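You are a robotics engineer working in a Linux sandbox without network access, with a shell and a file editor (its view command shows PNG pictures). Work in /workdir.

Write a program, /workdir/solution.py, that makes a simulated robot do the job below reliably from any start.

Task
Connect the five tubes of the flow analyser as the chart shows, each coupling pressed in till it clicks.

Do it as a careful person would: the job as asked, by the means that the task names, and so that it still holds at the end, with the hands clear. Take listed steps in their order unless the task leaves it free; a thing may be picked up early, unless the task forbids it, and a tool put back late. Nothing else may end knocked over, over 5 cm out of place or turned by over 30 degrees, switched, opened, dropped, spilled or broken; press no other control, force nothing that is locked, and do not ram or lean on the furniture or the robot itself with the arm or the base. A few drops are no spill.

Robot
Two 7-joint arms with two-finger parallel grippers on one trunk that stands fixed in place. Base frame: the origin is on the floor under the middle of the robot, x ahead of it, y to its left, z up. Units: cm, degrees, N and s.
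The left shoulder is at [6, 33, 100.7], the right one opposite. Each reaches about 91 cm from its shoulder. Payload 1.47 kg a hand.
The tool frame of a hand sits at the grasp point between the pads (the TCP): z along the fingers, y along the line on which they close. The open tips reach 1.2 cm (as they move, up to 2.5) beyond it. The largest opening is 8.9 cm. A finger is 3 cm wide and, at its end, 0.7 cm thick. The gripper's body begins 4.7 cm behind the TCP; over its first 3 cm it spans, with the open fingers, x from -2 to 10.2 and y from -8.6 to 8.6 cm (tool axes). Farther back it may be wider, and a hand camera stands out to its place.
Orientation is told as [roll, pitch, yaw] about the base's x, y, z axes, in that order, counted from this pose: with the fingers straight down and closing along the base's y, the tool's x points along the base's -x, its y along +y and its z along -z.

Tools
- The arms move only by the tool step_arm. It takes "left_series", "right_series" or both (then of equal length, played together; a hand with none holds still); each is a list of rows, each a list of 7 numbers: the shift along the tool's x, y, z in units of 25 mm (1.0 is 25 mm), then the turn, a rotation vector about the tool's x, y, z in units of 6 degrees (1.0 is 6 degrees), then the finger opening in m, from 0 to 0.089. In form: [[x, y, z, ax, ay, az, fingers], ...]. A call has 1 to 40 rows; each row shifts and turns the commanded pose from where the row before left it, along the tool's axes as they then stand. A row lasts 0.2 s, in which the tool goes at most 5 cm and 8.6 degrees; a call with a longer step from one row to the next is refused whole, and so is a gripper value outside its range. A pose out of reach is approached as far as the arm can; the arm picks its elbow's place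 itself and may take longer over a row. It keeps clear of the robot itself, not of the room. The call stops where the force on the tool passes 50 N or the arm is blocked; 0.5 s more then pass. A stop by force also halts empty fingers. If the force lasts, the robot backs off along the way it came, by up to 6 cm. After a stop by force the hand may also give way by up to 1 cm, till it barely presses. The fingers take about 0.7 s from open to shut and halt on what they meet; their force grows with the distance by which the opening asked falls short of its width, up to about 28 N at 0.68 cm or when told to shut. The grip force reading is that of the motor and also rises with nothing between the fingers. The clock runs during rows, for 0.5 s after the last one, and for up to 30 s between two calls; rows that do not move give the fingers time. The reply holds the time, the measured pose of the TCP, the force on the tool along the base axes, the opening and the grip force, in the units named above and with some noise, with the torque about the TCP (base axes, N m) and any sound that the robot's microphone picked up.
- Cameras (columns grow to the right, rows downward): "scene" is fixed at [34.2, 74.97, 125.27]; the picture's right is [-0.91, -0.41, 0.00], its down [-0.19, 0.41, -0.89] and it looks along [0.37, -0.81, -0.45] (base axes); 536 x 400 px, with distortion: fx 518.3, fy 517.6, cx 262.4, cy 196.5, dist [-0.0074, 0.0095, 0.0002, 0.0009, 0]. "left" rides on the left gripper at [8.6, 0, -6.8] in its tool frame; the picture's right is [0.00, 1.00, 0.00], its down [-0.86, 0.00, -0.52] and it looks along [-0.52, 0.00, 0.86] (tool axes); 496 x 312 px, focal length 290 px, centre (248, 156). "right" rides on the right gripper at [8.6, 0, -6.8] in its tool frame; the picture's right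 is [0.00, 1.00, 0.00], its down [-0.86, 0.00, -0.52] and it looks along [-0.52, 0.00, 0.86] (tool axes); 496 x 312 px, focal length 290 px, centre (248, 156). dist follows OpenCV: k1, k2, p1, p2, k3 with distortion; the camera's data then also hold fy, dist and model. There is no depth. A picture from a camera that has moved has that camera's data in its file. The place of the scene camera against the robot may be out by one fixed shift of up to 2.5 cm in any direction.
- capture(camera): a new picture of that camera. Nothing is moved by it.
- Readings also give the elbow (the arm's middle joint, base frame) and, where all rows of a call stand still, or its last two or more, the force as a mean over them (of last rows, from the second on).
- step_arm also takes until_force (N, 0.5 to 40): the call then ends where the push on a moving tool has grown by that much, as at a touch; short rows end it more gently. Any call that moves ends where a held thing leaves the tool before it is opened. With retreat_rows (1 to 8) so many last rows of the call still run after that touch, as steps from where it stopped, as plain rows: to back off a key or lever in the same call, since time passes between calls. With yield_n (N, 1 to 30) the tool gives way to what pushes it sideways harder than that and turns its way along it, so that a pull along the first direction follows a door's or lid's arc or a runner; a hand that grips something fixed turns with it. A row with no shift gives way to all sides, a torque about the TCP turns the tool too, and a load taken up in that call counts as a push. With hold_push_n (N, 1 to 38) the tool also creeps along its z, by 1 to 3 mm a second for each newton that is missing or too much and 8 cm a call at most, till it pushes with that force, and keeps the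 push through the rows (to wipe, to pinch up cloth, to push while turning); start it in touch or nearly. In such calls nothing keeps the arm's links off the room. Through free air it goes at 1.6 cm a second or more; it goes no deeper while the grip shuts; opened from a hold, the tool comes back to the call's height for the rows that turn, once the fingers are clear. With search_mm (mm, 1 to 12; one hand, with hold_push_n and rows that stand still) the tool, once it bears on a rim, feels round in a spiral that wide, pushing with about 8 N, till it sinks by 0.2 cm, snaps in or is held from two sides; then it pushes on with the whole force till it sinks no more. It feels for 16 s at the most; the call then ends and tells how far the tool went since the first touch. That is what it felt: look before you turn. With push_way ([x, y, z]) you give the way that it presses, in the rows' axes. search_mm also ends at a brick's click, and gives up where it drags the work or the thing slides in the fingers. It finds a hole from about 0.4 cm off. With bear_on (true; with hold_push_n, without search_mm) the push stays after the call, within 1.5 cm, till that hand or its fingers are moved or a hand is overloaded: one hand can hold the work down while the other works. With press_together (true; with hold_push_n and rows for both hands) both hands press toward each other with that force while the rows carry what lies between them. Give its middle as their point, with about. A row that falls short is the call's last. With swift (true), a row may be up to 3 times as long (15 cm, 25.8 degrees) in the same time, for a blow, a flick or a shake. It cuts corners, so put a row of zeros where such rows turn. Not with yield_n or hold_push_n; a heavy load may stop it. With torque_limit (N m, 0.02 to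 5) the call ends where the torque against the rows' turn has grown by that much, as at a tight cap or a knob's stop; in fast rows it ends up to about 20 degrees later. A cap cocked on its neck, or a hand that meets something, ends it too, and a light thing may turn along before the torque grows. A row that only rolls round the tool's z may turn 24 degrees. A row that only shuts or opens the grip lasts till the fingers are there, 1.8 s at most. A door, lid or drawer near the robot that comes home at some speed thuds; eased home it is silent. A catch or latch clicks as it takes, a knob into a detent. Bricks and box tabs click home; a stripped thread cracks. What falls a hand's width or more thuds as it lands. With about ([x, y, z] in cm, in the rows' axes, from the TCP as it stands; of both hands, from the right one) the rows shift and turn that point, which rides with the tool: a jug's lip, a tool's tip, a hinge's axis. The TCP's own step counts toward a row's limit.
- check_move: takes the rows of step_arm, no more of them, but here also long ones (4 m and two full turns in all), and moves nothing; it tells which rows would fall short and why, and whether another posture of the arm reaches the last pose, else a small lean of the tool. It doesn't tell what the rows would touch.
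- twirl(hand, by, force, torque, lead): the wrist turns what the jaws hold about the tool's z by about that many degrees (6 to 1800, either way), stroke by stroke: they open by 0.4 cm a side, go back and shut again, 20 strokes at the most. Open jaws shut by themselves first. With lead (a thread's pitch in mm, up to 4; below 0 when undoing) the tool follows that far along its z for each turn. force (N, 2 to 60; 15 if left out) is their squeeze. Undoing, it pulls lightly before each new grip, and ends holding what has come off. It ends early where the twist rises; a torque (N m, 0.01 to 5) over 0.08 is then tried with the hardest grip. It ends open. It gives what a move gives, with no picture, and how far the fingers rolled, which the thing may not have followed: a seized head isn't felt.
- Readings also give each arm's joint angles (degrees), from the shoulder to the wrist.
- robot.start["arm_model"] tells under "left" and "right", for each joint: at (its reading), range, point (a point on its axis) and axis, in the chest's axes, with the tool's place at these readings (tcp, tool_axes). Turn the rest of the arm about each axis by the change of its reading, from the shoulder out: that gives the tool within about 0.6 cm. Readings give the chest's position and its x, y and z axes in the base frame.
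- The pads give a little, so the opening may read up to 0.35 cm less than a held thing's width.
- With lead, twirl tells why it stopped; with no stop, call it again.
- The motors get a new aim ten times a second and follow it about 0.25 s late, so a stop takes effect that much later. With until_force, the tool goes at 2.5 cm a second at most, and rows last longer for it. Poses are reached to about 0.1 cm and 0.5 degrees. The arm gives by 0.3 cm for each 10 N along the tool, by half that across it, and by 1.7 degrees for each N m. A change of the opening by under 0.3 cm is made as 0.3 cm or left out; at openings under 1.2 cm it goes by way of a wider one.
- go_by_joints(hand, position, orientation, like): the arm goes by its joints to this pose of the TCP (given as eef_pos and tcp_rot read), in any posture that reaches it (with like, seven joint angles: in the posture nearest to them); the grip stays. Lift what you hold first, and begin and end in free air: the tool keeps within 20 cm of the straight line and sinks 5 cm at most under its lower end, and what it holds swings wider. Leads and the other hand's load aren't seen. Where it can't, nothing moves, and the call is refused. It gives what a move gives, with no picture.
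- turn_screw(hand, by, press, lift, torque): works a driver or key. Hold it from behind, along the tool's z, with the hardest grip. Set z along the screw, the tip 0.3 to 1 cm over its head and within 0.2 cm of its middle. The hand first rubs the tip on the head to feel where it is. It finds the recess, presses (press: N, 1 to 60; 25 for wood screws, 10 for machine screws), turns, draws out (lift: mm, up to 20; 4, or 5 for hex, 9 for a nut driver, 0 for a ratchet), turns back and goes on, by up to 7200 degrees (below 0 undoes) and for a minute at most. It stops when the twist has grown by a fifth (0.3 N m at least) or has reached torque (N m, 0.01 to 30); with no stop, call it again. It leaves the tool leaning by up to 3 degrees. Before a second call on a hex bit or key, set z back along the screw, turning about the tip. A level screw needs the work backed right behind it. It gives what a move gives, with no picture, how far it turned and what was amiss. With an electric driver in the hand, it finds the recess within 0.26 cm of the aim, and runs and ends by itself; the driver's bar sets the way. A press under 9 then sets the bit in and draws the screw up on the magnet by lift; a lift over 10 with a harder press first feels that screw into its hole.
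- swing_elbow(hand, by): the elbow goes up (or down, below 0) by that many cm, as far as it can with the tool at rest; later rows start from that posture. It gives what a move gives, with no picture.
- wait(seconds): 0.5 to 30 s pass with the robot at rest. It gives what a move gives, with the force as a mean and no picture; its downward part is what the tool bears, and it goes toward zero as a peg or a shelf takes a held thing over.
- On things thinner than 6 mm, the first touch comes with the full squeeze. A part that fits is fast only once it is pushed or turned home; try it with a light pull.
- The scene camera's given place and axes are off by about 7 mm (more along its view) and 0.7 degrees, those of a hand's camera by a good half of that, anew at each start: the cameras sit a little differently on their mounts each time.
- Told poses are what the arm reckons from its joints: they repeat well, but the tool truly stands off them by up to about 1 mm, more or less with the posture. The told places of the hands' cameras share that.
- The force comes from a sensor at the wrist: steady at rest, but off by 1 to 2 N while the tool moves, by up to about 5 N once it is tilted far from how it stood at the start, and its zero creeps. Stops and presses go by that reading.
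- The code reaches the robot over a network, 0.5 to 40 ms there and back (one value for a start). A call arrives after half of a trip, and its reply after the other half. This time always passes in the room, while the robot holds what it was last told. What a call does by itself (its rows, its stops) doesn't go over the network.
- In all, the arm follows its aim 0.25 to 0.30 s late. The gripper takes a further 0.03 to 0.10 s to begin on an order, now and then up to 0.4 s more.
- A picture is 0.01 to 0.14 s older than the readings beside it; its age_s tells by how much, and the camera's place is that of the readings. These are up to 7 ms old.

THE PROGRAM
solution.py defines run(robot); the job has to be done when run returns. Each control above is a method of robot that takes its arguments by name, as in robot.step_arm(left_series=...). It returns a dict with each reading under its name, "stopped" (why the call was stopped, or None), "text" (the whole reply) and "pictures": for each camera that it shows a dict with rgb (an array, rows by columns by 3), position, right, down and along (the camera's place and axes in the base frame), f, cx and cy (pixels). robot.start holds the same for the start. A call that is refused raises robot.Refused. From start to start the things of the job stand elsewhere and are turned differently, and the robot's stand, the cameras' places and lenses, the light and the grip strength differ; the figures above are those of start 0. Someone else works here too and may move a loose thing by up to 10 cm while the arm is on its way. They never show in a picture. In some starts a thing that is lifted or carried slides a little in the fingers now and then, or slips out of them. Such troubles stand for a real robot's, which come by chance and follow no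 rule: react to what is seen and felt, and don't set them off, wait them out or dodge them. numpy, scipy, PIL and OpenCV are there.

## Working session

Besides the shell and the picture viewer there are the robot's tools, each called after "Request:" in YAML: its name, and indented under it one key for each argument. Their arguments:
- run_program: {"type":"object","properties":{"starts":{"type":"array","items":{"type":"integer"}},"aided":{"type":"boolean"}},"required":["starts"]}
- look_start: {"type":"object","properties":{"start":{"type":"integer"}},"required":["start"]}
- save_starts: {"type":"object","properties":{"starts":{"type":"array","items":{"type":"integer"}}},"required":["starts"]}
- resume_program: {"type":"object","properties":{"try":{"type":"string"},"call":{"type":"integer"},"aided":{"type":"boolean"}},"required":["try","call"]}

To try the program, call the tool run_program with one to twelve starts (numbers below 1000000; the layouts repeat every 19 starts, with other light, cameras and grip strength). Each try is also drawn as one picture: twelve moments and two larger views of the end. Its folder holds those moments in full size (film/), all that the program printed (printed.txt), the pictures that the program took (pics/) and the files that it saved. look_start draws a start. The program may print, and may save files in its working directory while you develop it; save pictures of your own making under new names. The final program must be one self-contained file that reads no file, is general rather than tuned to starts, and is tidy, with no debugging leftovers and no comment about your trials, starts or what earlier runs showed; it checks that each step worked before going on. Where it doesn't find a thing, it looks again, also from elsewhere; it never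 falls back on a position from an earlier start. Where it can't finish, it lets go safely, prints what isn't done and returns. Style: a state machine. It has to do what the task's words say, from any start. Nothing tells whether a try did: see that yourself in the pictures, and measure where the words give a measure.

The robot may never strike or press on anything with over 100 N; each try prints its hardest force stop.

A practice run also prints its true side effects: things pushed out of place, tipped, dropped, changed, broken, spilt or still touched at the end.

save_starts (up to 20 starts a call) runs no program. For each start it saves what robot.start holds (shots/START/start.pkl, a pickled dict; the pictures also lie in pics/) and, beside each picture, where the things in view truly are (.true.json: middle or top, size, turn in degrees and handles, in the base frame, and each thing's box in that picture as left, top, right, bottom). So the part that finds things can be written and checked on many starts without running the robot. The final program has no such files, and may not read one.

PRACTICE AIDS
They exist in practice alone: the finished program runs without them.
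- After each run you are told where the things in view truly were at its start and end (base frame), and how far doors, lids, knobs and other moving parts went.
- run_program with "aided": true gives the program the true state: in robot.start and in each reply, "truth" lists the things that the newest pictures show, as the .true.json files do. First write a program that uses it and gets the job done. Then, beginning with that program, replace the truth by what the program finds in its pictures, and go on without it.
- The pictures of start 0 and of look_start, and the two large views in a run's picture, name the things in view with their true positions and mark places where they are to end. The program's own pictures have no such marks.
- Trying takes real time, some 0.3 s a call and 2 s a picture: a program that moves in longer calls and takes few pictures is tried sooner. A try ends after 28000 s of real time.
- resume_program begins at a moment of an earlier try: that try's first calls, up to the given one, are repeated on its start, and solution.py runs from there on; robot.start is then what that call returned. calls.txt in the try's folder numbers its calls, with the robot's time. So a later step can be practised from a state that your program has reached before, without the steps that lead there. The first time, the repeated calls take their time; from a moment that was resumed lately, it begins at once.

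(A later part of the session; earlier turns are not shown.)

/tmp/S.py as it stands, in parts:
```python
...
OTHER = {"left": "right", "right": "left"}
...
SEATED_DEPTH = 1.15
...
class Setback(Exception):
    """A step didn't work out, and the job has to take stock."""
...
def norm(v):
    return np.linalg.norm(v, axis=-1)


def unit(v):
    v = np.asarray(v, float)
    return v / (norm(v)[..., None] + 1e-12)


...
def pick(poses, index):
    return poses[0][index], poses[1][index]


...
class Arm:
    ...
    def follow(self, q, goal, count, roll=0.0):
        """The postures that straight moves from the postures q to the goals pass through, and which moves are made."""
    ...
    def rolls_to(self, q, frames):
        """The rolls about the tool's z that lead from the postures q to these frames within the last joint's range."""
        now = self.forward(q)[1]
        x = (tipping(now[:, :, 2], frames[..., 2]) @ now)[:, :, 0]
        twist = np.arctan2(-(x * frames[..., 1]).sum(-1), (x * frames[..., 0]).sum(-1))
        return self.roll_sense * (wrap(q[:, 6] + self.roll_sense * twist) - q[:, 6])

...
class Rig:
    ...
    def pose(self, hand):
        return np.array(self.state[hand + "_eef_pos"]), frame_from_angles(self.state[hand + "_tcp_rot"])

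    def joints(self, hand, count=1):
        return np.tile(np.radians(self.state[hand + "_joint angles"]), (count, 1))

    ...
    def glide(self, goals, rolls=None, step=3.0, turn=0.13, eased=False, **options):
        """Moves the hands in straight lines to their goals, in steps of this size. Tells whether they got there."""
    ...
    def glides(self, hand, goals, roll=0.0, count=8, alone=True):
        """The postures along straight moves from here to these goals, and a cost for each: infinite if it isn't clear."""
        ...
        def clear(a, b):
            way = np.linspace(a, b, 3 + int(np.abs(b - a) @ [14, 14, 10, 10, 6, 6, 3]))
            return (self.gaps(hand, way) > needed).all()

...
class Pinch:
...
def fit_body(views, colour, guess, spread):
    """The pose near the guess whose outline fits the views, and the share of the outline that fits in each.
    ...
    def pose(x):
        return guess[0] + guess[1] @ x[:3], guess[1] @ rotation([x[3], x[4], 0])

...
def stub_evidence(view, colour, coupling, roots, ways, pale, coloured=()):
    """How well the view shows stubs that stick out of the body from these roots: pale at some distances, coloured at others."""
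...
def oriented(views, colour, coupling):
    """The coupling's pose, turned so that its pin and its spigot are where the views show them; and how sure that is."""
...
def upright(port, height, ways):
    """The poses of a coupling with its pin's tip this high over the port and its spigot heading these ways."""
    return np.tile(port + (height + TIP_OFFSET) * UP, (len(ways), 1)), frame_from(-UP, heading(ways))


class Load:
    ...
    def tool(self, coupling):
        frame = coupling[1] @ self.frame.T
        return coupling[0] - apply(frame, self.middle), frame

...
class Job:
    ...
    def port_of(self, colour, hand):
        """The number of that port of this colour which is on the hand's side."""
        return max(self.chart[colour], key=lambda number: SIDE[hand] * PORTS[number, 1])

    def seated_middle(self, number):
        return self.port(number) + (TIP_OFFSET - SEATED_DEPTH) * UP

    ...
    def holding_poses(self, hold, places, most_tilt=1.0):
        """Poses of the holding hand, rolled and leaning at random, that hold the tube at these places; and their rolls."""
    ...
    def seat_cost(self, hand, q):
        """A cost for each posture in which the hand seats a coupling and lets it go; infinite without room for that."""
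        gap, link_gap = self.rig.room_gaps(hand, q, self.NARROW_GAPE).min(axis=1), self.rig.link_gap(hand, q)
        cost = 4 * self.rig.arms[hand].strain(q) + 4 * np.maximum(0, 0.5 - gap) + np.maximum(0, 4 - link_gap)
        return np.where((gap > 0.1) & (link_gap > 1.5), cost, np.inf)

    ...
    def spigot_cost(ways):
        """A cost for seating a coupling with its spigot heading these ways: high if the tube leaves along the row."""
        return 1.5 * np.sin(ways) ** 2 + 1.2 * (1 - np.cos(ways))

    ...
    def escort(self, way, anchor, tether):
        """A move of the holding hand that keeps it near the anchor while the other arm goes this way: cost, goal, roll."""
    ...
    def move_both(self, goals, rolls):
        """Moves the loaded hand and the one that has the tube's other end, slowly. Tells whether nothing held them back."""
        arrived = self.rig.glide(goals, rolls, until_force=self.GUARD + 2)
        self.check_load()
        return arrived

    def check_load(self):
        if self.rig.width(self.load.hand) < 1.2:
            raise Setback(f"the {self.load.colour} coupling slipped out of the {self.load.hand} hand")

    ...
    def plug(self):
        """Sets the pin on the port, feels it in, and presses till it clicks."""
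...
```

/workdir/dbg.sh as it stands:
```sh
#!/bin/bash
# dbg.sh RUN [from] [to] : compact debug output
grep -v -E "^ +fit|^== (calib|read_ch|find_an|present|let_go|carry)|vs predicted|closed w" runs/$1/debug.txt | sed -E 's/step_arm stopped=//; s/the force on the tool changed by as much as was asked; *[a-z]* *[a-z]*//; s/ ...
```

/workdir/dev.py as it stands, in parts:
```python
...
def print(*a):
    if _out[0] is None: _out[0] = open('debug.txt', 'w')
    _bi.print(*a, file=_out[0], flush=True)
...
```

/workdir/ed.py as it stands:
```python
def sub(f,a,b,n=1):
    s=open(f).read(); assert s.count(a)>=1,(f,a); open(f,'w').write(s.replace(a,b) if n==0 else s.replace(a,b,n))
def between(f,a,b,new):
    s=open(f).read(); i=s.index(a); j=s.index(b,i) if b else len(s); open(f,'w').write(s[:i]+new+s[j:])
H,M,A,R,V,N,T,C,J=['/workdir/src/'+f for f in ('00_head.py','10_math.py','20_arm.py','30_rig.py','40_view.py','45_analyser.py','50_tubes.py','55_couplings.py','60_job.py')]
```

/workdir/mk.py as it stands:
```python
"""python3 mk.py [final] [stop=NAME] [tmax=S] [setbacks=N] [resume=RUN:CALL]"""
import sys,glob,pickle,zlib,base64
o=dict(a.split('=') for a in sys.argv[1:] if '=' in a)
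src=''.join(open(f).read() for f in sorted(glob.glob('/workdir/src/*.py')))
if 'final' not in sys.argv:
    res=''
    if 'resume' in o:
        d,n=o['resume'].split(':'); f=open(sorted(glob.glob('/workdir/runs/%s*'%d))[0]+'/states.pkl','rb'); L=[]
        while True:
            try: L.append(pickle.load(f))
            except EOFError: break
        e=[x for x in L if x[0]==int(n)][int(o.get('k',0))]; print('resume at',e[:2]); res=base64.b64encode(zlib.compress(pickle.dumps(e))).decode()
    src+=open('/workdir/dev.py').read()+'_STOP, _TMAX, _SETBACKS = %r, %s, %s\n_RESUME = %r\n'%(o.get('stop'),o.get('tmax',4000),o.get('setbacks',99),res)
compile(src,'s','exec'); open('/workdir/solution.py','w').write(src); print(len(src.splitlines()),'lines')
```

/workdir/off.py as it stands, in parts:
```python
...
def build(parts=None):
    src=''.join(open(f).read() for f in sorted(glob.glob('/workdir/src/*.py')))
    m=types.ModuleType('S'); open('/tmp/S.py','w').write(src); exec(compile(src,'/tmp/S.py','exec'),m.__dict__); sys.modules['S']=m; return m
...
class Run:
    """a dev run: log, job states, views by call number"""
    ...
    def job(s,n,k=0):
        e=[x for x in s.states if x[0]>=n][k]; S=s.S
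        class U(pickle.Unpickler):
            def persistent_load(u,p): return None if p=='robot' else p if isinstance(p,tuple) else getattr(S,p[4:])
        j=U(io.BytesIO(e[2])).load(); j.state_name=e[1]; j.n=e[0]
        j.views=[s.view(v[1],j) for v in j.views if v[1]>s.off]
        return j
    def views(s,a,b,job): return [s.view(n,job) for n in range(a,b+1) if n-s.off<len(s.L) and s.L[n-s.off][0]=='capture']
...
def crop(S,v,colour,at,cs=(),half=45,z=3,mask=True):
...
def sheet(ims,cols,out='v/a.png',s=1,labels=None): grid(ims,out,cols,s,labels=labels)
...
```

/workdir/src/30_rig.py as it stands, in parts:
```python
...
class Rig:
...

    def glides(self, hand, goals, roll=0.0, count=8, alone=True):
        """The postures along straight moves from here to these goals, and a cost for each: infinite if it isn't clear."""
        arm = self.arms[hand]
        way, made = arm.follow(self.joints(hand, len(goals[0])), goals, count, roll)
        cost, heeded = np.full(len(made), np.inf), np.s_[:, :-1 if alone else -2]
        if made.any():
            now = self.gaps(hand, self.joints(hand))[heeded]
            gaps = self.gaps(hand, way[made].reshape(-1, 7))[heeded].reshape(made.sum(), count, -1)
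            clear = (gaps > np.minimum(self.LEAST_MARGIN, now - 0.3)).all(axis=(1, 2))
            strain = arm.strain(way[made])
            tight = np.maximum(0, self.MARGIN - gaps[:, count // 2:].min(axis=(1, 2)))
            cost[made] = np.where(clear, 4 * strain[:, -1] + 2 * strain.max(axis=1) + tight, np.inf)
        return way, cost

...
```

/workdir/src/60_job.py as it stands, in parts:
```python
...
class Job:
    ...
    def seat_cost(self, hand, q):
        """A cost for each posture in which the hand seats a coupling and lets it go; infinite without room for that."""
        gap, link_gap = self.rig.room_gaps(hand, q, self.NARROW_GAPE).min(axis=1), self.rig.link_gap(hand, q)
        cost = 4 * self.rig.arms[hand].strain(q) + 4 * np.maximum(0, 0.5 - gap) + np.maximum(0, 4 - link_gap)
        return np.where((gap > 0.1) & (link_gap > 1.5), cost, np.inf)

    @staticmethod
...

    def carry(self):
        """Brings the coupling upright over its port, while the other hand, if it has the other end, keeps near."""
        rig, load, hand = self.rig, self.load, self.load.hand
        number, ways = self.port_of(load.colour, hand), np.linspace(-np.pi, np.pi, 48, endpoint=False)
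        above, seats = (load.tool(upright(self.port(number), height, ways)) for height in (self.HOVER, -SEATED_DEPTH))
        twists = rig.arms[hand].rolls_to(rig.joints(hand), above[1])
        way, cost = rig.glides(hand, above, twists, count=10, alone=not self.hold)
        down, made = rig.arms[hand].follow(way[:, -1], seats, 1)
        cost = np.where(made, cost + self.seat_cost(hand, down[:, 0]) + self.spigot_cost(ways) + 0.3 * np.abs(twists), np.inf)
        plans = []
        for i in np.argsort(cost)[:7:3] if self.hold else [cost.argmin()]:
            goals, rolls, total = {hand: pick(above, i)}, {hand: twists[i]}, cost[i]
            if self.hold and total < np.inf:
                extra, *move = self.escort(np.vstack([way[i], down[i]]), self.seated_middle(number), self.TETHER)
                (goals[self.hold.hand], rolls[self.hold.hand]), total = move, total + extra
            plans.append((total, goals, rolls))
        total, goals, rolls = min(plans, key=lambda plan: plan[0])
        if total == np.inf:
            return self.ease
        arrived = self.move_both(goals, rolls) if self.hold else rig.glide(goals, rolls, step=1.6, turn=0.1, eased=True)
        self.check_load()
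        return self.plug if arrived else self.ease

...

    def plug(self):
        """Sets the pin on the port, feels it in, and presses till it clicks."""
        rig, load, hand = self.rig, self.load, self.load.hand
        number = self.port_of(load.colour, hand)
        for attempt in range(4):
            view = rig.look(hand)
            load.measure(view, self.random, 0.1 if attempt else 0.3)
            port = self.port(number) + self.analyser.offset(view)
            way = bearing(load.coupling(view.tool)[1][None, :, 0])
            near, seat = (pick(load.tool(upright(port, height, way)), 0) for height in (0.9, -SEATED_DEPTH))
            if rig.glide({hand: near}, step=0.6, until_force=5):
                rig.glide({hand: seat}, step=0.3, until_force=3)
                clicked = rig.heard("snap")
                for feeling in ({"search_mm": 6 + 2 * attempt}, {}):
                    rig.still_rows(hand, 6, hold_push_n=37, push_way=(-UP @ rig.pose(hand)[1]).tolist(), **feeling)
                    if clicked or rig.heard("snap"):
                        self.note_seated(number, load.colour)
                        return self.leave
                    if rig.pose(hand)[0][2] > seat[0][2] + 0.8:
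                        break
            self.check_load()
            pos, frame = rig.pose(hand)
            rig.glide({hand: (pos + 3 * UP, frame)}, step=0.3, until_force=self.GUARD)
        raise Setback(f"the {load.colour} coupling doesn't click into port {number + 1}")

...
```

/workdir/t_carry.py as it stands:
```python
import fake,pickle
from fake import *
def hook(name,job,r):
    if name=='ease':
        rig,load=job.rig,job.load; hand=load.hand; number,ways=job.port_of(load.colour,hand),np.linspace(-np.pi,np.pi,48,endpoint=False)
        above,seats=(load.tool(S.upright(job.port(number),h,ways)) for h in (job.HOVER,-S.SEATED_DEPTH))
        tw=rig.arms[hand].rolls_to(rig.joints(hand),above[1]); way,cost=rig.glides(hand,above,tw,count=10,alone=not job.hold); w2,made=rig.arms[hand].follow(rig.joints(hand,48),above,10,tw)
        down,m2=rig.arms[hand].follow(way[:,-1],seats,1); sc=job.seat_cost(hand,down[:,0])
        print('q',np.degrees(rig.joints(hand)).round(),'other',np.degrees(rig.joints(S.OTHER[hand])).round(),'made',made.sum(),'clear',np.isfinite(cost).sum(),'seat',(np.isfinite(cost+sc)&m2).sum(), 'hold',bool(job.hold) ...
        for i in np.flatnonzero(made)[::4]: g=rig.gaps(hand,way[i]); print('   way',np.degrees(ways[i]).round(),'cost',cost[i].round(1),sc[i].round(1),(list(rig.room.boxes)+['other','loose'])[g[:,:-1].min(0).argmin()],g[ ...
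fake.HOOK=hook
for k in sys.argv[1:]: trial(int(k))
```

```bash
cd /workdir; sed -i 's/for i in np.flatnonzero(made)\[::4\]:/for i in np.flatnonzero(made)[::6] if job.rounds==0 else []:/' t_carry.py; sed -i "s/'hold',bool(job.hold))/'hold',bool(job.hold),'at',job.analyser.to_local(rig.pose(hand)[0]),'m2',m2.sum(),'sc',np.isfinite(sc).sum())/" t_carry.py; OMP_NUM_THREADS=1 python3 t_carry.py 8 | head -30 | cut -c1-220 | grep -E '^q|way -?[0-9.]+ cost' | sed -E 's/ +/ /g'
```

```text
q [[ 92. 11. -59. 123. 40. 17. -135.]] other [[ 41. -42. -23. 133. -19. 69. 14.]] made 26 clear 12 seat 0 hold False at [-6.2 -0.5 20.1] m2 25 sc 13
 way -60.0 cost inf inf trunk -10.4 [ 72. 94. -96. 43. 37. 96. 92.]
 way -15.0 cost inf inf trunk -14.8 [108. 96. -84. 108. 63. 32. 41.]
 way 30.0 cost inf inf trunk -3.3 [ 81. 37. -51. 115. 169. 18. -139.]
 way 75.0 cost 0.1 inf port 6 3.7 [ 50. 32. -38. 114. 108. 57. -130.]
 way 120.0 cost 0.5 inf trunk 3.0 [ 27. 58. -32. 68. 80. 99. -129.]
q [[ 63. 27. -47. 100. 66. 77. -127.]] other [[ 41. -42. -23. 133. -19. 69. 14.]] made 26 clear 10 seat 0 hold False at [-10.5 3.5 18.1] m2 26 sc 12
q [[ 78. 18. -54. 112. 69. 42. -114.]] other [[ 41. -42. -23. 133. -19. 69. 14.]] made 26 clear 10 seat 0 hold False at [-5.1 1.3 19.5] m2 26 sc 12
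q [[ 74. 21. -53. 110. 60. 58. -121.]] other [[ 41. -42. -23. 133. -19. 69. 14.]] made 26 clear 10 seat 0 hold False at [-9.3 0.4 16.2] m2 26 sc 12
q [[ 52. 32. -39. 107. 99. 55. -114.]] other [[ 61. -67. -36. 143. -43. 66. 19.]] made 22 clear 10 seat 0 hold False at [ 1.8 -2.1 12.8] m2 19 sc 13
 way -38.0 cost inf inf trunk -9.3 [ 83. 93. -90. 55. 32. 78. 85.]
 way 15.0 cost inf inf trunk -5.6 [ 89. 64. -59. 84. 171. -14. -107.]
 way 60.0 cost 1.9 inf trunk 1.6 [ 64. 34. -35. 110. 135. 32. -130.]
 way 105.0 cost 0.4 inf trunk 3.1 [ 42. 48. -33. 88. 93. 77. -125.]
q [[ 63. 28. -46. 105. 67. 60. -42.]] other [[ 61. -67. -36. 143. -43. 66. 19.]] made 23 clear 9 seat 0 hold False at [-5.6 0.3 13. ] m2 23 sc 12
q [[ 66. 23. -44. 110. 80. 49. -41.]] other [[ 61. -67. -36. 143. -43. 66. 19.]] made 23 clear 9 seat 0 hold False at [-5.3 2.9 16. ] m2 23 sc 13
q [[ 63. 27. -44. 109. 82. 56. 0.]] other [[ 61. -67. -36. 143. -43. 66. 19.]] made 23 clear 8 seat 0 hold False at [-5.7 3.1 13.6] m2 23 sc 12
```

```bash
cd /workdir; cat > /tmp/e4.py <<'E'
from ed import *
between(R,'    def glides(self','        cost, heeded','''    def glides(self, hand, goals, roll=0.0, count=8, alone=True, start=None):
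        """The postures along straight moves to these goals, from here or from the postures start, and a cost for each.

        The cost is infinite if the way isn't clear. The other arm counts only if this one moves alone.
        """
        arm = self.arms[hand]
        way, made = arm.follow(self.joints(hand, len(goals[0])) if start is None else start, goals, count, roll)
''')
between(J,'    def carry(self):','    def plug(self):','''    def approaches(self, start, ways):
        """Straight moves from the postures start that bring the load over its port, with its spigot heading these ways.

        Gives their goals, their rolls, the postures on the way and down into the port, and their costs.
        """
        rig, load, hand = self.rig, self.load, self.load.hand
        port = self.port(self.port_of(load.colour, hand))
        above, seats = (load.tool(upright(port, height, ways)) for height in (self.HOVER, -SEATED_DEPTH))
        rolls = rig.arms[hand].rolls_to(start, above[1])
        way, cost = rig.glides(hand, above, rolls, count=10, alone=not self.hold, start=start)
        down, made = rig.arms[hand].follow(way[:, -1], seats, 1)
        cost += self.seat_cost(hand, down[:, 0]) + self.spigot_cost(ways) + 0.3 * np.abs(rolls)
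        return above, rolls, np.concatenate([way, down], axis=1), np.where(made, cost, np.inf)

    def carry(self):
        """Brings the coupling upright over its port, while the other hand, if it has the other end, keeps near."""
        rig, hand = self.rig, self.load.hand
        above, twists, way, cost = self.approaches(rig.joints(hand, 48), np.linspace(-np.pi, np.pi, 48, endpoint=False))
        plans = []
        for i in np.argsort(cost)[:7:3] if self.hold else [cost.argmin()]:
            goals, rolls, total = {hand: pick(above, i)}, {hand: twists[i]}, cost[i]
            if self.hold and total < np.inf:
                extra, *move = self.escort(way[i], self.seated_middle(self.port_of(self.load.colour, hand)), self.TETHER)
                (goals[self.hold.hand], rolls[self.hold.hand]), total = move, total + extra
            plans.append((total, goals, rolls))
        total, goals, rolls = min(plans, key=lambda plan: plan[0])
        if total == np.inf:
            return self.ease
        arrived = self.move_both(goals, rolls) if self.hold else rig.glide(goals, rolls, step=1.6, turn=0.1, eased=True)
        self.check_load()
        return self.plug if arrived else self.ease

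    def ease(self):
        """Brings the hands that have the tube to easier postures near by, from which there is a way to the port."""
        rig, own, count = self.rig, self.load.hold(), 1000
        self.rounds += 1
        if self.rounds > 3:
            raise Setback(f"the {own.hand} hand has no way to port {self.port_of(own.colour, own.hand) + 1}")
        for hold, other in [(self.hold, own), (own, self.hold)] if self.hold else [(own, None)]:
            hand, place = hold.hand, hold.place(rig.pose(hold.hand))
            anchor = other.place(rig.pose(other.hand)) if other else self.port(self.port_of(own.colour, OTHER[hand]))
            places = place + self.random.normal(0, 5, (count, 3))
            poses, rolls = self.holding_poses(hold, places, 0.9)
            way, cost = rig.glides(hand, poses, rolls, count=10)
            excess = norm(places - anchor) - self.TETHER
            cost += 0.3 * np.abs(way[:, -1, 4:7:2]).sum(axis=1) + 0.3 * np.abs(rolls) + 0.3 * np.maximum(0, excess)
            cost[excess > max(0, norm(place - anchor) - self.TETHER - 1)] = np.inf
            if hold is own:
                cost += np.minimum(20, self.approaches(way[:, -1], self.random.uniform(-np.pi, np.pi, count))[3])
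            if cost.min() < np.inf:
                self.move_both({hand: pick(poses, cost.argmin())}, {hand: rolls[cost.argmin()]})
        return self.carry

''')
sub(J,'''+ np.maximum(0, 4 - link_gap)
        return np.where''','''+ np.maximum(0, 4 - link_gap)
        cost += np.interp(q[:, 5], [-0.3, 0.35], [2, 0])
        return np.where''')
E
python3 /tmp/e4.py; (OMP_NUM_THREADS=1 python3 fake.py 8 > /tmp/f0.txt 2>&1 & OMP_NUM_THREADS=1 python3 fake.py 5 > /tmp/f1.txt 2>&1; wait); cat /tmp/f0.txt /tmp/f1.txt | grep -v -E 'eyes|real|All five' | sed -E 's/take\[[^]]*\]//g; s/, /,/g; s/ P[01]\(\)//g; s/\{.*//'; python3 mk.py tmax=1150
```

```text
8 
   orange right 23: L7/95° P2(inf,6) d1/8° L7/81°  s32- L31/103°  s49- way113e way75 
   green right 23: L7/77°  s32+ L31/83°  s-3+ way30e way-45 
   blue left 21: L9/71°  s-3- L31/112°  s43- EASE way52e way-8 
   yellow left 22: L8/82°  s9+ L31/81°  s26- way38e way15 
   red left 24: L6/93°  s60+ L31/116°  s32- way30e way15 
   t 819 
5 
   green right 22: L8/90° P2(inf,8) d4/36° L8/79°  s37- L31/105°  s-26+ way-23e way82 
   orange right 25: L5/76°  s37+ L31/82°  s49- way67e way-8 
   blue left 24: L6/48° P2(inf,3) d0/5° L6/15°  s43+ L31/99° P2(inf,5) d0/4° L31/99°  s26- way52e way-8 
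   yellow left 25: L5/80° P2(inf,4) d0/3° L5/108°  s43+ L31/73° P2(7,4) d1/5° L31/74°  s-3+ way-8e way90 
   red left 19: L11/95°  s-3- L31/79°  s-14+ way8e way0 
   t 862 
2194 lines
```

Request:
run_program:
  starts: [57,59,63]
  aided: true

```text
start 57: the program ran to its end; ended at 1158 s after 566 calls; force stops 0; side effects: fa plug3 is still touched; fa plug6 is still touched; fa red tube is still touched; picture: runs/020_start57/film.png
truly, at the start (base frame, cm): red tube middle [59.0, 18.4, 73.6]; red coupling middle [59.3, 9.4, 73.8], turned 20.0 degrees; red coupling middle [71.4, 24.2, 73.8], turned 54.0 degrees; yellow tube middle [73.7, 9.9, 77.7]; yellow coupling middle [62.2, 15.8, 73.9], turned 112.0 degrees; blue tube middle [68.4, 29.1, 74.4]; blue coupling middle [60.4, 27.8, 73.7], turned -86.0 degrees; blue coupling middle [75.6, 23.6, 74.0], turned -162.0 degrees; green tube middle [71.9, -30.4, 74.5]; green coupling middle [62.7, -25.6, 73.8], turned 70.0 degrees; green coupling middle [82.5, -22.6, 73.8], turned 75.0 degrees; orange tube middle [81.9, -37.6, 76.0]; orange coupling middle [78.1, -34.5, 73.7], turned -80.0 degrees; orange coupling middle [84.6, -33.5, 73.7], turned 105.0 degrees
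truly, at the end (base frame, cm): red tube middle [67.3, 9.4, 80.6]; red coupling middle [67.6, 6.6, 78.9], turned 119.0 degrees; red coupling middle [67.6, 18.5, 79.0], turned 99.0 degrees; yellow tube middle [66.2, 2.7, 78.5]; yellow coupling middle [67.4, 2.2, 79.0], turned 27.0 degrees; yellow coupling middle [67.0, 14.4, 79.0], turned -68.0 degrees; blue tube middle [71.4, 3.5, 83.0]; blue coupling middle [67.0, 10.4, 79.0], turned -79.0 degrees; blue coupling middle [76.9, -5.1, 87.5], turned -141.0 degrees; green tube middle [70.0, -8.7, 80.2]; green coupling middle [67.0, -9.6, 79.0], turned -69.0 degrees; green coupling middle [67.6, -5.6, 78.9], turned 77.0 degrees; orange tube middle [81.9, -37.6, 76.0]; orange coupling middle [78.1, -34.5, 73.7], turned -80.0 degrees; tubing chart middle [100.5, 0.6, 86.3], turned -88.0 degrees
t469 the green coupling doesn't click into port 8
seated 7 setbacks 1 t 1158

start 59: the program ran to its end; ended at 1159 s after 570 calls; force stops 0; side effects: fa plug5 is still touched; picture: runs/020_start59/film.png
truly, at the start (base frame, cm): red tube middle [73.7, 4.4, 77.8]; red coupling middle [62.5, 8.7, 74.4], turned 95.0 degrees; yellow tube middle [75.2, 17.8, 73.6]; yellow coupling middle [89.4, 15.4, 73.7], turned -170.0 degrees; yellow coupling middle [62.7, 17.7, 74.1], turned 109.0 degrees; blue tube middle [76.3, 22.1, 75.3]; blue coupling middle [69.3, 28.3, 73.7], turned -62.0 degrees; blue coupling middle [74.1, 28.4, 73.7], turned -60.0 degrees; green tube middle [77.4, -30.8, 75.0]; green coupling middle [86.8, -35.4, 73.7], turned -46.0 degrees; green coupling middle [61.9, -25.5, 73.8], turned -175.0 degrees; orange tube middle [71.2, -33.2, 75.2]; orange coupling middle [71.6, -27.5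, 74.0], turned -171.0 degrees; orange coupling middle [66.7, -28.7, 73.7], turned -106.0 degrees
truly, at the end (base frame, cm): red tube middle [72.5, 10.8, 80.6]; red coupling middle [67.6, 13.6, 79.0], turned 106.0 degrees; yellow tube middle [64.9, -5.8, 113.6]; yellow coupling middle [64.6, -5.9, 99.6], turned 59.0 degrees; yellow coupling middle [67.9, -8.6, 125.5], turned 77.0 degrees; blue tube middle [73.5, -0.8, 80.4]; blue coupling middle [67.6, -6.6, 79.0], turned 69.0 degrees; green tube middle [70.5, -9.3, 79.0]; green coupling middle [67.6, -14.6, 79.0], turned 81.0 degrees; green coupling middle [67.5, -10.7, 79.0], turned 52.0 degrees; orange tube middle [69.5, -21.2, 79.1]; orange coupling middle [67.6, -18.6, 79.0], turned 77.0 degrees; orange coupling middle [67.4, -22.8, 79.0], turned 9.0 degrees
seated 8 setbacks 0 t 1159

start 63: the program ran to its end; ended at 1157 s after 596 calls; force stops 0; side effects: fa orange tube is still touched; picture: runs/020_start63/film.png
truly, at the start (base frame, cm): red tube middle [68.7, 14.5, 75.5]; red coupling middle [62.8, 10.4, 73.7], turned -44.0 degrees; red coupling middle [78.8, 13.5, 73.7], turned -83.0 degrees; yellow tube middle [81.9, 32.3, 73.7]; yellow coupling middle [79.9, 24.9, 73.7], turned 134.0 degrees; yellow coupling middle [85.3, 23.9, 73.8], turned -112.0 degrees; blue tube middle [67.2, 21.9, 75.1]; blue coupling middle [70.7, 26.1, 73.7], turned 113.0 degrees; blue coupling middle [58.3, 20.4, 73.7], turned 6.0 degrees; green tube middle [74.7, -32.1, 74.0]; green coupling middle [58.4, -35.2, 73.8], turned -144.0 degrees; green coupling middle [86.2, -23.8, 73.7], turned -21.0 degrees; orange tube middle [64.9, -31.0, 75.2]; orange coupling middle [73.0, -32.7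, 74.3], turned 127.0 degrees; orange coupling middle [56.3, -26.7, 73.8], turned -100.0 degrees
truly, at the end (base frame, cm): red tube middle [65.1, 3.0, 80.1]; red coupling middle [67.5, 8.4, 79.2], turned 51.0 degrees; red coupling middle [67.6, -3.5, 79.0], turned 89.0 degrees; yellow tube middle [68.8, 0.3, 82.2]; yellow coupling middle [67.6, 4.5, 79.0], turned 89.0 degrees; yellow coupling middle [67.0, -7.5, 79.0], turned -98.0 degrees; blue tube middle [68.7, -47.2, 73.5]; blue coupling middle [69.4, -46.5, 74.0], turned -168.0 degrees; blue coupling middle [74.1, -39.7, 73.9], turned 110.0 degrees; green tube middle [67.8, -49.7, 74.0]; green coupling middle [73.2, -45.5, 74.9], turned 120.0 degrees; orange tube middle [66.9, -26.7, 106.0]; orange coupling middle [68.2, -23.6, 105.5], turned 143.0 degrees; orange coupling middle [64.0, -29.7, 95.1], turned 166.0 degrees
t141 the red tube hangs on the blue one
t232 the left hand closed on nothing, or on more than the yellow tube
t906 the green tube hangs on the orange one
t1027 the orange tube hangs on the green one
seated 4 setbacks 4 t 1157
```

```bash
cd /workdir; cp -r src old/src_run020; ./dbg.sh 020_start59 | cut -c1-260
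```

```text
survey [18] t27 | seated [] {(134, 2), (147, 2), (90, 2), (95, 2), (152, 2)}
pinch [42] t49 | pinch red left at [-1.2 12.0 1.0] cost 2.3 from_end 6.6 tilt 0 [0. 0. 1.7]
lift [50] t67
dangle [52] t82
inspect [53] t86 | at [4.2 0.1 25.0] pin [-0.4 -0.8 0.3] spigot [-0.9 0.4 -0.0] len 6.6 views 4
trace [63] t102 | presentation 5.9 roll -162 to [0.5 1.0 34.4] pin [0.6 0.5 0.5]
inspect [65] t115 | at [1.5 -0.4 35.9 ] pin [0.4 0.9 0.1 ] spigot [0.5 -0.3 0.7] len 6.6 views 3
take [70] t120 | slid 0.0 | port 4 right slant 14+ 
hand_over [79] t131
dangle [82] t140
inspect [83] t145 | at [-5.9 13.6 15.2] pin [0.7 -0.1 -0.6] spigot [0.5 -0.4 0.6] len 31.4 views 4
trace [92] t159
take [92] t159 | slid 0.3 | port 1 left slant 3- 
plug [102] t195 | slid 0.1 | [105] t199 l  | [106] t203 l heard=snap went: [0.1, -0.0, -1.5] | port 1 left slant 3- way 15
leave [106] t203
plug [111] t220 | slid 0.1 | [114] t224 r =None  | [115] t229 r heard=snap went: [-0.1, -0.0, -1.2] | port 4 right slant 14+ way 14
leave [115] t229
survey [118] t238 | seated [1, 4] {(125, 2), (136, 0), (57, 1), (85, 1), (145, 2)}
pinch [136] t257 | pinch green right at [15.2 -28.0 -2.7 ] cost 3.8 from_end 7.3 tilt 29 [-1.1 0. 2.0]
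lift [144] t274
dangle [146] t291
inspect [147] t296 | at [1.8 -4.6 31.0] pin [-0.7 0.4 0.4] spigot [0.5 0.8 0.0] len 7.3 views 4
trace [155] t308 | presentation 17.5 roll -48 to [-2.2 11.6 26.9] pin [-0.7 -0.6 0.1]
change_ends [155] t308
inspect [155] t308 | at [-1.1 -14.8 13.7] pin [-0.9 -0.1 -0.2] spigot [-0.2 0.2 0.9] len 22.7 views 5
trace [166] t328 | presentation 8.8 roll -76 to [4. -14.7 12.0] pin [0.2 -0.9 -0.2 ]
inspect [167] t336 | at [4.0 -13.8 11.2] pin [-0.0 -0.9 -0.2] spigot [-0.1 -0.2 0.9] len 22.7 views 4 | presentation 7.1 roll -18 to [4.2 -3.0 13.2] pin [0.1 -0.9 -0.2]
inspect [179] t360 | at [4.7 -3.2 12.6] pin [0.2 -0.9 -0.2] spigot [-0.0 -0.3 0.9] len 22.7 views 3
take [184] t365
try_again [190] t376
inspect [191] t380 | at [4.5 -3.1 12.4] pin [0.2 -0.9 -0.2] spigot [-0.1 -0.3 0.9] len 22.7 views 4
trace [201] t398
take [201] t398 | slid 0.0 | port 7 left slant 14+ 
hand_over [213] t418
dangle [217] t441
inspect [218] t445 | at [-1.7 -4.9 15.7] pin [0.7 0.5 -0.3] spigot [-0.0 -0.4 -0.8] len 31.4 views 4
trace [230] t460
take [230] t460 | slid 0.2 | port 8 right slant 26+ 
plug [241] t489 | slid 0.1 | [244] t492 r =None  | [245] t496 r heard=snap went: [0.0, -0.0, -1.2] | port 8 right slant 26+ way -8
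leave [245] t496
plug [250] t512 | slid 0.4 | [253] t516 l  | [254] t523 l went: [-0.1, 0.0, -0.6] | [255] t525 heard=snap  | port 7 left slant 19+ way -38
leave [255] t525 | [257] t528 l 
survey [258] t533 | seated [1, 4, 7, 8] {(114, 2), (124, 2), (58, 1), (117, 2), (138, 2)}
pinch [276] t553 | pinch orange right at [5.9 -26.5 -0.8] cost 1.1 from_end 5.5 tilt 14 [0. 0. 1.5]
lift [284] t570
dangle [286] t586
inspect [287] t589 | [294] REF | at [-1.1 -11.6 30.4] pin [0.5 0.7 0.2] spigot [0.4 -0.5 0.7] len 5.5 views 4
trace [297] t600 | presentation 6.2 roll 85 to [5.0 -14.1 29.4] pin [0.9 -0.3 -0.0]
inspect [298] t608 | at [4.2 -13.0 31.4] pin [0.9 -0.2 -0.1] spigot [-0.2 -0.9 0.0] len 5.5 views 3
take [303] t610 | slid 0.1 | port 9 left slant 49+ 
hand_over [313] t623
dangle [317] t632
inspect [318] t639 | at [3.4 -2.9 21.8] pin [0.5 0.1 0.8] spigot [-0.7 -0.4 0.5] len 31.4 views 4
trace [326] t648 | presentation 6.4 roll -18 to [1.1 -11.4 14.8] pin [0.4 0.3 0.8]
inspect [328] t657 | at [0.6 -10.9 14.8] pin [0.3 0.3 0.8] spigot [-0.4 -0.7 0.5] len 31.4 views 3
take [334] t663 | slid 0.1 | port 10 right slant 60- 
plug [347] t690 | slid 0.2 | [350] t694 r =None  | [351] t698 r heard=snap went: [0.0, -0.1, -1.4] | port 10 right slant 60- way -80
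leave [351] t698 | [353] t702 r the arm was blocked; the commanded pose is now the measured 
plug [356] t710 | slid 0.1 | [359] t714 l  | [360] t719 l heard=snap went: [-0.2, 0.0, -1.7] | port 9 left slant 49+ way -7
leave [360] t719
survey [363] t723 | seated [1, 4, 7, 8, 9, 10] {(117, 2), (96, 2), (63, 1), (127, 2), (135, 2)}
pinch [383] t748 | pinch blue left at [8.0 26.3 -1.8] cost 4.0 from_end 8.5 tilt 9 [-0. -0. 1.9]
lift [391] t764
dangle [393] t779
inspect [394] t788 | at [0.8 -0.4 24.1] pin [-0.7 0.6 -0.1] spigot [0.1 0.4 0.8] len 8.5 views 4
trace [402] t797 | presentation 1.7 roll -14 to [-1.1 2.1 29.9] pin [0.4 0.8 -0.3]
inspect [403] t804 | at [2.5 1.0 31.3 ] pin [-0.6 0.6 -0.4] spigot [0.0 0.5 0.8] len 8.5 views 3 | presentation 3.0 roll 63 to [-3.6 -0.9 29.1] pin [-0.0 0.9 -0.3]
inspect [409] t814 | [412] REF | [414] REF | at [-2.2 1.9 27.7] pin [-0.5 0.8 -0.1] spigot [0.3 0.3 0.8] len 8.5 views 3
take [418] t821 | slid 0.1 | port 6 right slant 49+ 
hand_over [427] t832
dangle [431] t841
inspect [432] t846 | at [-5. 2.4 11.5] pin [-0.5 0.8 -0.0] spigot [0.1 0.1 0.9] len 31.4 views 4
trace [441] t856 | presentation 5.7 roll 84 to [2.9 10.2 12.1] pin [0.9 0.1 0.0]
inspect [442] t863 | at [2.6 10.4 13.0] pin [0.7 0.6 -0.0] spigot [0.0 -0.0 0.9] len 31.4 views 3
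take [447] t868
try_again [453] t878
inspect [454] t883 | [460] posture off [-13. 0. 13. 0. -0. 1. -0.] | at [2.7 10.7 12.9] pin [0.7 0.6 -0.0] spigot [0.1 -0.1 0.9] len 31.4 views 4
trace [464] t898
take [464] t898 | slid 0.1 | port 3 left slant -9+ 
ease [473] t912
plug [476] t943 | slid 0.0 | [479] t947 l  | [480] t951 l heard=snap went: [-0.0, -0.0, -1.2] | port 3 left slant -9+ way 23
leave [480] t951
plug [485] t966 | slid 0.1 | [488] t970 r =None  | [489] t979 r heard=snap went: [-0.4, 0.1, -1.7] | port 6 right slant 49+ way -24
leave [489] t979
survey [492] t984 | seated [1, 3, 4, 6, 7, 8, 9, 10] {(119, 2), (72, 2), (95, 1), (115, 2), (131, 2)}
pinch [511] t1008 | pinch yellow left at [18.4 22.8 -4.0] cost 7.7 from_end 3.4 tilt 40 [1.1 -0. 1.9] | [518] t1022 l 
lift [520] t1024
dangle [522] t1042
inspect [523] t1047 | at [-2.0 -1.9 13.5] pin [-0.5 -0.7 0.3] spigot [0.0 -0.4 -0.9 ] len 26.6 views 5
trace [534] t1065 | presentation 4.8 roll 190 to [2.4 2.7 16.3] pin [0.9 0.0 0.3]
inspect [536] t1082 | at [-1.0 5.9 15.4] pin [0.8 0.4 0.3 ] spigot [0.1 0.4 -0.9 ] len 26.6 views 4
take [543] t1089 | [546] posture off [-14. 0. 13. 0. -0. 1. 1.] | slid 0.2 | port 5 right slant 54+ 
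hand_over [553] t1107
dangle [557] t1130
inspect [558] t1133 | at [-6.8 1.6 13.9] pin [0.9 0.2 -0.2] spigot [0.0 0.4 0.9 ] len 31.4 views 5
trace [569] t1149 | presentation 4.8 roll 58 to [-1.0 -1.1 21.8] pin [0.4 -0.8 -0.2]
inspect [570] t1159
```

```bash
cd /workdir; cat > dbg.sh <<'E'
#!/bin/bash
# dbg.sh RUN [from] [to] : compact debug output
grep -v -E "^ +fit|^== (calib|read_ch|find_an|present|let_go|trace|dangle|lift)|vs predicted|closed w|posture off|REFUSED" runs/$1/debug.txt | sed -E 's/step_arm stopped=//; s/the force on the tool changed by as much as was asked; *[a-z]* *[a-z]*//; s/heard=None//; s/ real[0-9]*//; s/it sank and bears again, or is held from two sides; the com*//; s/the [a-z]* tool went since the first touch/went/; s/ vs hang \[[^]]*\]//; s/ err \[[^]]*\] tilt [^ ]* yaw [^ ]*//; s/row [0-9]* \((.)[a-z]* hand\):/\1/; s/(\.[0-9])[0-9]+/\1/g; s/ in hand .* slant/ s/; s/ w 1\.. at .*//; s/ fingers \[[^]]*\]//; s/  */ /g; s/\[ /[/g; s/.(red|orange|yellow|green|blue).: //g; s/presentation ([0-9.inf]*) roll ([-0-9]*).*/P\1 r\2/; s/ pin \[[^]]* ([-0-9.]+) ?\] spigot \[[^]]* ([-0-9.]+) ?\]/ p\1 s\2/; s/ views / v/; s/ len / L/; s/\] t[0-9]+ [lr] /] /; s/heard=snap went.*/snap/; s/ \{\(.*//; s/ \[-?[0-9.]+ -?[0-9.]+ [0-9.]+ ?\]$//' | grep -v -E '^ \[[0-9]+\] *(=None)? *$' | cut -c1-190 | awk '/^==/{printf "\n%s",$0;next}{printf " |%s",$0}' | sed 's/^== //' | sed -n "${2:-1},${3:-999}p"
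E
./dbg.sh 020_start57
```

```text
survey [17] t21 | seated []
pinch [42] t46 | pinch yellow left at [-1.2 13.1 0.8] cost 2.1 from_end 6.4 tilt 0
inspect [53] t85 | at [1.4 1.0 31.9] p0.4 s0.6 L6.4 v4
take [63] t101 | slid 0.0 | port 5 right s 37- 
hand_over [74] t119
inspect [78] t133 | at [-0.3 6.0 11.1] p-0.1 s0.9 L31.4 v4 | P7.9 r-16
take [87] t146 | slid 0.0 | port 2 left s 37- 
carry [98] t166
plug [99] t182 | slid 0.0 | [103] snap | port 2 left s 37- way -157
leave [103] t190
carry [107] t202
plug [108] t206 | slid 0.0 | [112] snap | port 5 right s 37- way -67
leave [112] t217
survey [115] t225 | seated [2, 5]
pinch [134] t246 | pinch green right at [9.9 -30.9 -2.8 ] cost 0.9 from_end 6.7 tilt 17
inspect [146] t289 | at [1.2 -2.5 31.7] p0.1 s0.8 L6.7 v4
take [153] t296 | slid 0.0 | port 7 left s 26+ 
hand_over [164] t309
inspect [169] t323 | at [-3.8 -6.4 13.7 ] p0.8 s0.5 L31.4 v4 | P8.8 r76
inspect [179] t342 | at [-4.0 -0.6 17.2] p-0.9 s-0.0 L31.4 v3
take [184] t346 | slid 0.3 | port 8 right s 43- 
carry [194] t358
plug [195] t373 | slid 0.1 | slid 0.2 | slid 0.0 | slid 0.0 |SETBACK the green coupling doesn't click into port 8
recover [219] t469
survey [225] t488 | seated [2, 5]
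pinch [256] t524 | pinch red left at [-13.2 12.6 -4.7] cost 1.0 from_end 6.6 tilt 0
inspect [268] t567 | at [-0.4 1.8 28.4] p-0.2 s0.9 L6.6 v4 | P4.2 r-214
inspect [278] t592 | at [-4.6 2.2 22.4] p-0.8 s0.4 L6.6 v3
take [285] t599 | slid 0.0 | port 4 right s 20+ 
hand_over [294] t611
inspect [299] t623 | at [-2.7 -1.6 19.9] p-0.7 s0.6 L31.4 v5 | P4.2 r43
inspect [312] t649 | at [4.4 0.8 15.8] p-0.7 s0.6 L31.4 v3
take [317] t654 | slid 0.1 | port 1 left s 26+ 
carry [326] t666
plug [327] t677 | slid 0.1 | [331] snap | port 1 left s 26+ way 7
leave [331] t685
carry [335] t695
plug [336] t698 | slid 0.0 | [340] snap | port 4 right s 20+ way 23
leave [340] t706
survey [343] t715 | seated [1, 2, 4, 5]
pinch [363] t738 | pinch green right at [-10.1 -15.6 -4.5] cost 0.8 from_end 6.7 tilt 0
inspect [376] t777
change_ends [395] t807
inspect [395] t807 | at [1.0 -5.3 17.7 ] p-0.3 s0.9 L23.3 v4
take [402] t815 | slid 0.0 | port 7 left s 9+ 
hand_over [413] t834
inspect [419] t858 | at [3.6 -10.1 12.9] p0.7 s0.5 L31.4 v4 | P8.6 r46
inspect [429] t874 | at [2.5 7.1 19.7 ] p0.8 s0.4 L31.4 v3 | P7.7 r29
take [434] t878 | slid 0.0 | port 8 right s 48- 
carry [445] t896
plug [446] t911 | slid 0.1 | [450] snap | port 8 right s 48- way -157
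leave [450] t920
carry [456] t934
plug [457] t938 | slid 0.2 | [461] snap | port 7 left s 9+ way -15
leave [461] t946
survey [464] t954 | seated [1, 2, 4, 5, 7, 8]
pinch [485] t979 | pinch blue left at [4.0 31.5 -4.7] cost 1.6 from_end 7.6 tilt 0
inspect [497] t1022 | at [-1.4 -2. 34.6] p0.2 s0.9 L7.6 v4
take [505] t1030 | slid 0.0 | port 6 right s 20- 
hand_over [515] t1048
inspect [519] t1063 | at [4.7 3.5 12.8] p0.9 s0.1 L31.4 v4 | P14.2 r22
inspect [529] t1084 | at [-3.9 -9.4 22.8] p0.9 s0.2 L31.4 v4 | P13.8 r69
inspect [539] t1103 | at [0.3 2.2 27.7] p0.9 s0.2 L31.4 v3
take [548] t1110 | slid 0.0 | port 3 left s 37- 
carry [560] t1127
plug [562] t1149 | slid 0.0 | [566] snap | port 3 left s 37- way -165
leave [566] t1158
```

```bash
cd /workdir; ./dbg.sh 020_start63
```

```text
survey [19] t24 | seated []
pinch [43] t43 | pinch blue left at [-0.0 35.2 -2.9 ] cost 0.7 from_end 6.5 tilt 0
inspect [54] t85 | at [-1.4 4.0 34.2] p0.5 s0.7 L6.5 v4
take [66] t96 | slid 0.3 | port 6 right s 43- 
hand_over [75] t110
inspect [79] t126 | at [-1.7 6.5 11.1] p0.0 s1. L31.4 v5 |SETBACK the red tube hangs on the blue one
recover [91] t141
survey [95] t182 | seated []
pinch [122] t209 | pinch yellow left at [10.1 42.6 -4.5] cost 3.4 from_end 7.6 tilt 33 |SETBACK the left hand closed on nothing, or on more than the yellow tube
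recover [133] t232
survey [133] t232 | seated []
pinch [158] t255 | pinch yellow left at [11.1 45.4 -3.7] cost 4.2 from_end 10.6 tilt 32
inspect [170] t294 | at [-2.5 2.1 18.8] p-0.0 s1. L10.6 v4 | P5.4 r-85
inspect [182] t312 | at [5.0 4.6 25.1] p0.1 s0.9 L10.6 v4 | P5.0 r-155
inspect [194] t337 | at [-3.5 16.0 19.2] p-0.3 s0.9 L10.6 v3 | P5.5 r108
inspect [202] t355 | at [3.8 14.6 17.6] p-0.1 s0.9 L10.6 v3
take [207] t360
try_again [213] t370
inspect [215] t377 | at [3.8 14.5 17.6] p-0.1 s0.9 L10.6 v4
change_ends [225] t394
inspect [225] t394 | at [-1.7 10.7 8.9] p0.4 s0.8 L19.4 v4 | P5.1 r19
inspect [236] t421 | at [-0.2 2.9 16.0] p0.5 s0.8 L19.4 v3
take [242] t428 | slid 0.0 | port 5 right s 32- 
hand_over [251] t441
inspect [256] t463 | at [-0.1 9.8 13.5] p-0.5 s0.8 L31.4 v6 | P8.6 r-139
inspect [271] t500 | at [-0.9 0.8 11.5] p-0.6 s0.7 L31.4 v3 | P7.0 r-1
inspect [278] t512 | at [-1.1 -4.3 11.3] p-0.6 s0.7 L31.4 v3 | P6.2 r228
inspect [286] t531 | at [3.3 11.5 12.5] p-0.6 s0.8 L31.4 v3
take [291] t536
try_again [296] t545
inspect [297] t548 | at [3.3 11.5 12.7 ] p-0.6 s0.8 L31.4 v4
take [308] t562 | slid 0.1 | port 2 left s 20+ 
carry [317] t574
plug [318] t588 | slid 0.1 | [322] snap | port 2 left s 20+ way 0
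leave [322] t596
carry [326] t606
plug [327] t611 | slid 0.0 | [331] snap | port 5 right s 32- way 172
leave [331] t618
survey [334] t627 | seated [2, 5]
pinch [352] t645 | pinch red right at [7.1 -23.0 1.6] cost 1.0 from_end 6.5 tilt 26
inspect [363] t678 | at [-0.8 8.9 33.4 ] p-0.2 s0.0 L6.5 v4 | P5.0 r-50
inspect [376] t703 | at [-2.2 18.1 31.0] p0.0 s-0.1 L6.5 v4
take [384] t711 | slid 0.1 | port 1 left s 43+ 
hand_over [393] t726
inspect [397] t744 | at [-2.8 7.7 14.2] p-0.9 s-0.0 L31.4 v4
take [405] t752 | slid 0.0 | port 4 right s 43+ 
carry [415] t769
plug [416] t782 | slid 0.1 | [420] snap | port 4 right s 43+ way -1
leave [420] t790
carry [424] t800
plug [425] t804 | slid 0.1 | [429] went: [-0.0, 0.1, -0.7] | slid 0.1 | slid 0.1 | [438] snap | port 1 left s 45+ way -30
leave [438] t826
survey [441] t835 | seated [1, 2, 4, 5]
pinch [460] t855 | pinch orange right at [2.1 -25.6 0.7] cost 0.9 from_end 4.8 tilt 14
inspect [471] t890 | at [2.5 -4.8 33.0] p0.0 s0.7 L4.8 v5 |SETBACK the green tube hangs on the orange one
recover [484] t906
survey [488] t943 | seated [1, 2, 4, 5]
pinch [516] t972 | pinch green right at [0.1 -41.5 -3.0] cost 2.1 from_end 5.6 tilt 17
inspect [527] t1012 | at [-1.1 -6.9 35.9] p-0.2 s0.9 L5.6 v6 |SETBACK the orange tube hangs on the green one
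recover [539] t1027
survey [543] t1065 | seated [1, 2, 4, 5]
pinch [574] t1105 | pinch orange right at [15.6 -35.3 -0.6] cost 1.5 from_end 6.4 tilt 29
inspect [584] t1142 | at [0.3 -14.5 27.5] p-0.4 s0.7 L6.4 v4
```

```bash
cd /workdir; cat pic.py; python3 pic.py 020_start57 169 196 5 0.62
```

```text
# pic.py RUN a b [cols] [scale]: pictures of calls a..b, or a list a,b,c
from off import *
d=sorted(glob.glob('/workdir/runs/%s*'%sys.argv[1]))[0]; L=readlog(d)
if ',' in sys.argv[2]: ns=[int(x) for x in sys.argv[2].split(',') if x]; rest=sys.argv[3:]
else: ns=range(int(sys.argv[2]),int(sys.argv[3])+1); rest=sys.argv[4:]
ims=[];lab=[]
for n in ns:
    if n<len(L) and L[n][0]=='capture':
        h=L[n][1]['camera']; im=L[n][2]['pictures'][h]['rgb'][...,::-1]; ims.append((255*(im/255.)**0.75).astype(np.uint8)); lab.append('%d %s'%(n,h[0]))
grid(ims,'v/a.png',int(rest[0]) if rest else 3,float(rest[1]) if len(rest)>1 else 1,labels=lab); print(lab)
['173 r', '175 r', '176 l', '178 r', '181 r', '183 r', '184 l', '189 r', '191 r', '194 r', '196 r']
```

View /workdir/v/a.png

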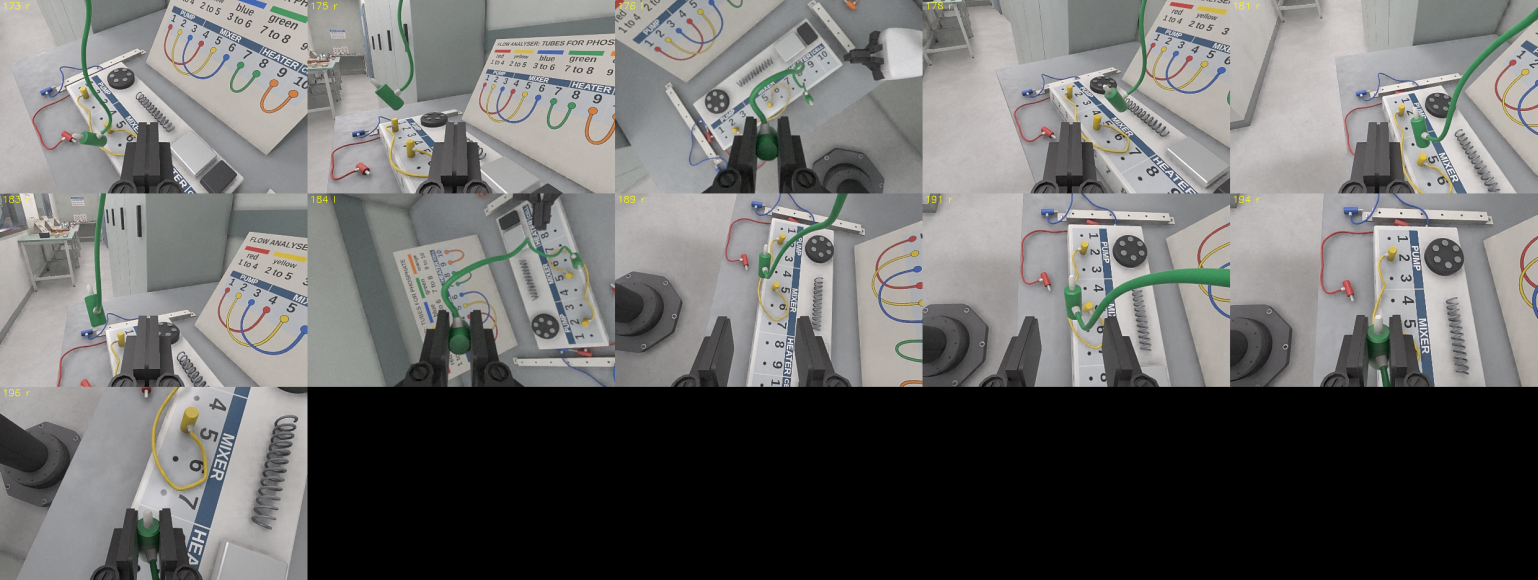

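```bash
cd /workdir; cat > t_ori.py <<'E'
from off import *
S=build()
r=Run(S,sys.argv[1]); n=int(sys.argv[2]); j=r.job(n); V=r.views(int(sys.argv[3]),int(sys.argv[4]),j); col=(j.hold or j.load).colour; c=j.coupling; ims=[]
for v in V:
    seen,(sh,)=S.fit_body([v],col,c,[0.15,0.15,0.15,0.01,0.01]); pins=np.array([1,-1])[:,None]*c[1][:,2]
    pe=S.stub_evidence(v,col,seen,seen[0]+1.5*pins,pins,(0.15,0.4,0.65,0.9))
    ways=np.tile(c[1][:,0],(2,1)); se=S.stub_evidence(v,col,seen,seen[0]-0.15*pins,ways,(0.87,1.03,1.2),(1.5,1.7))
    print(v.n,'share %.2f'%sh,'pin',pe,'spigot',se,'view angle %.0f'%np.degrees(np.arccos(S.unit(v.eye-c[0])@c[1][:,2])))
    ims.append(crop(S,v,col,c[0],[seen],half=45,z=3,mask=False))
print(S.oriented(V,col,c)[1]); sheet(ims,6)
E
python3 t_ori.py 020_start57 184 180 191
```

```text
181 share 0.42 pin [ 0.  -0.7] spigot [1.53 1.73] view angle 154
183 share 0.78 pin [ 0.02 -0.16] spigot [ 1.1 -0.7] view angle 123
184 share 0.90 pin [ 0.  -0.7] spigot [0.58 0.53] view angle 175
189 share 0.88 pin [0.   0.76] spigot [2.2 2.2] view angle 159
191 share 0.68 pin [0.   0.12] spigot [1.77 1.4 ] view angle 170
2.278463582109259
```

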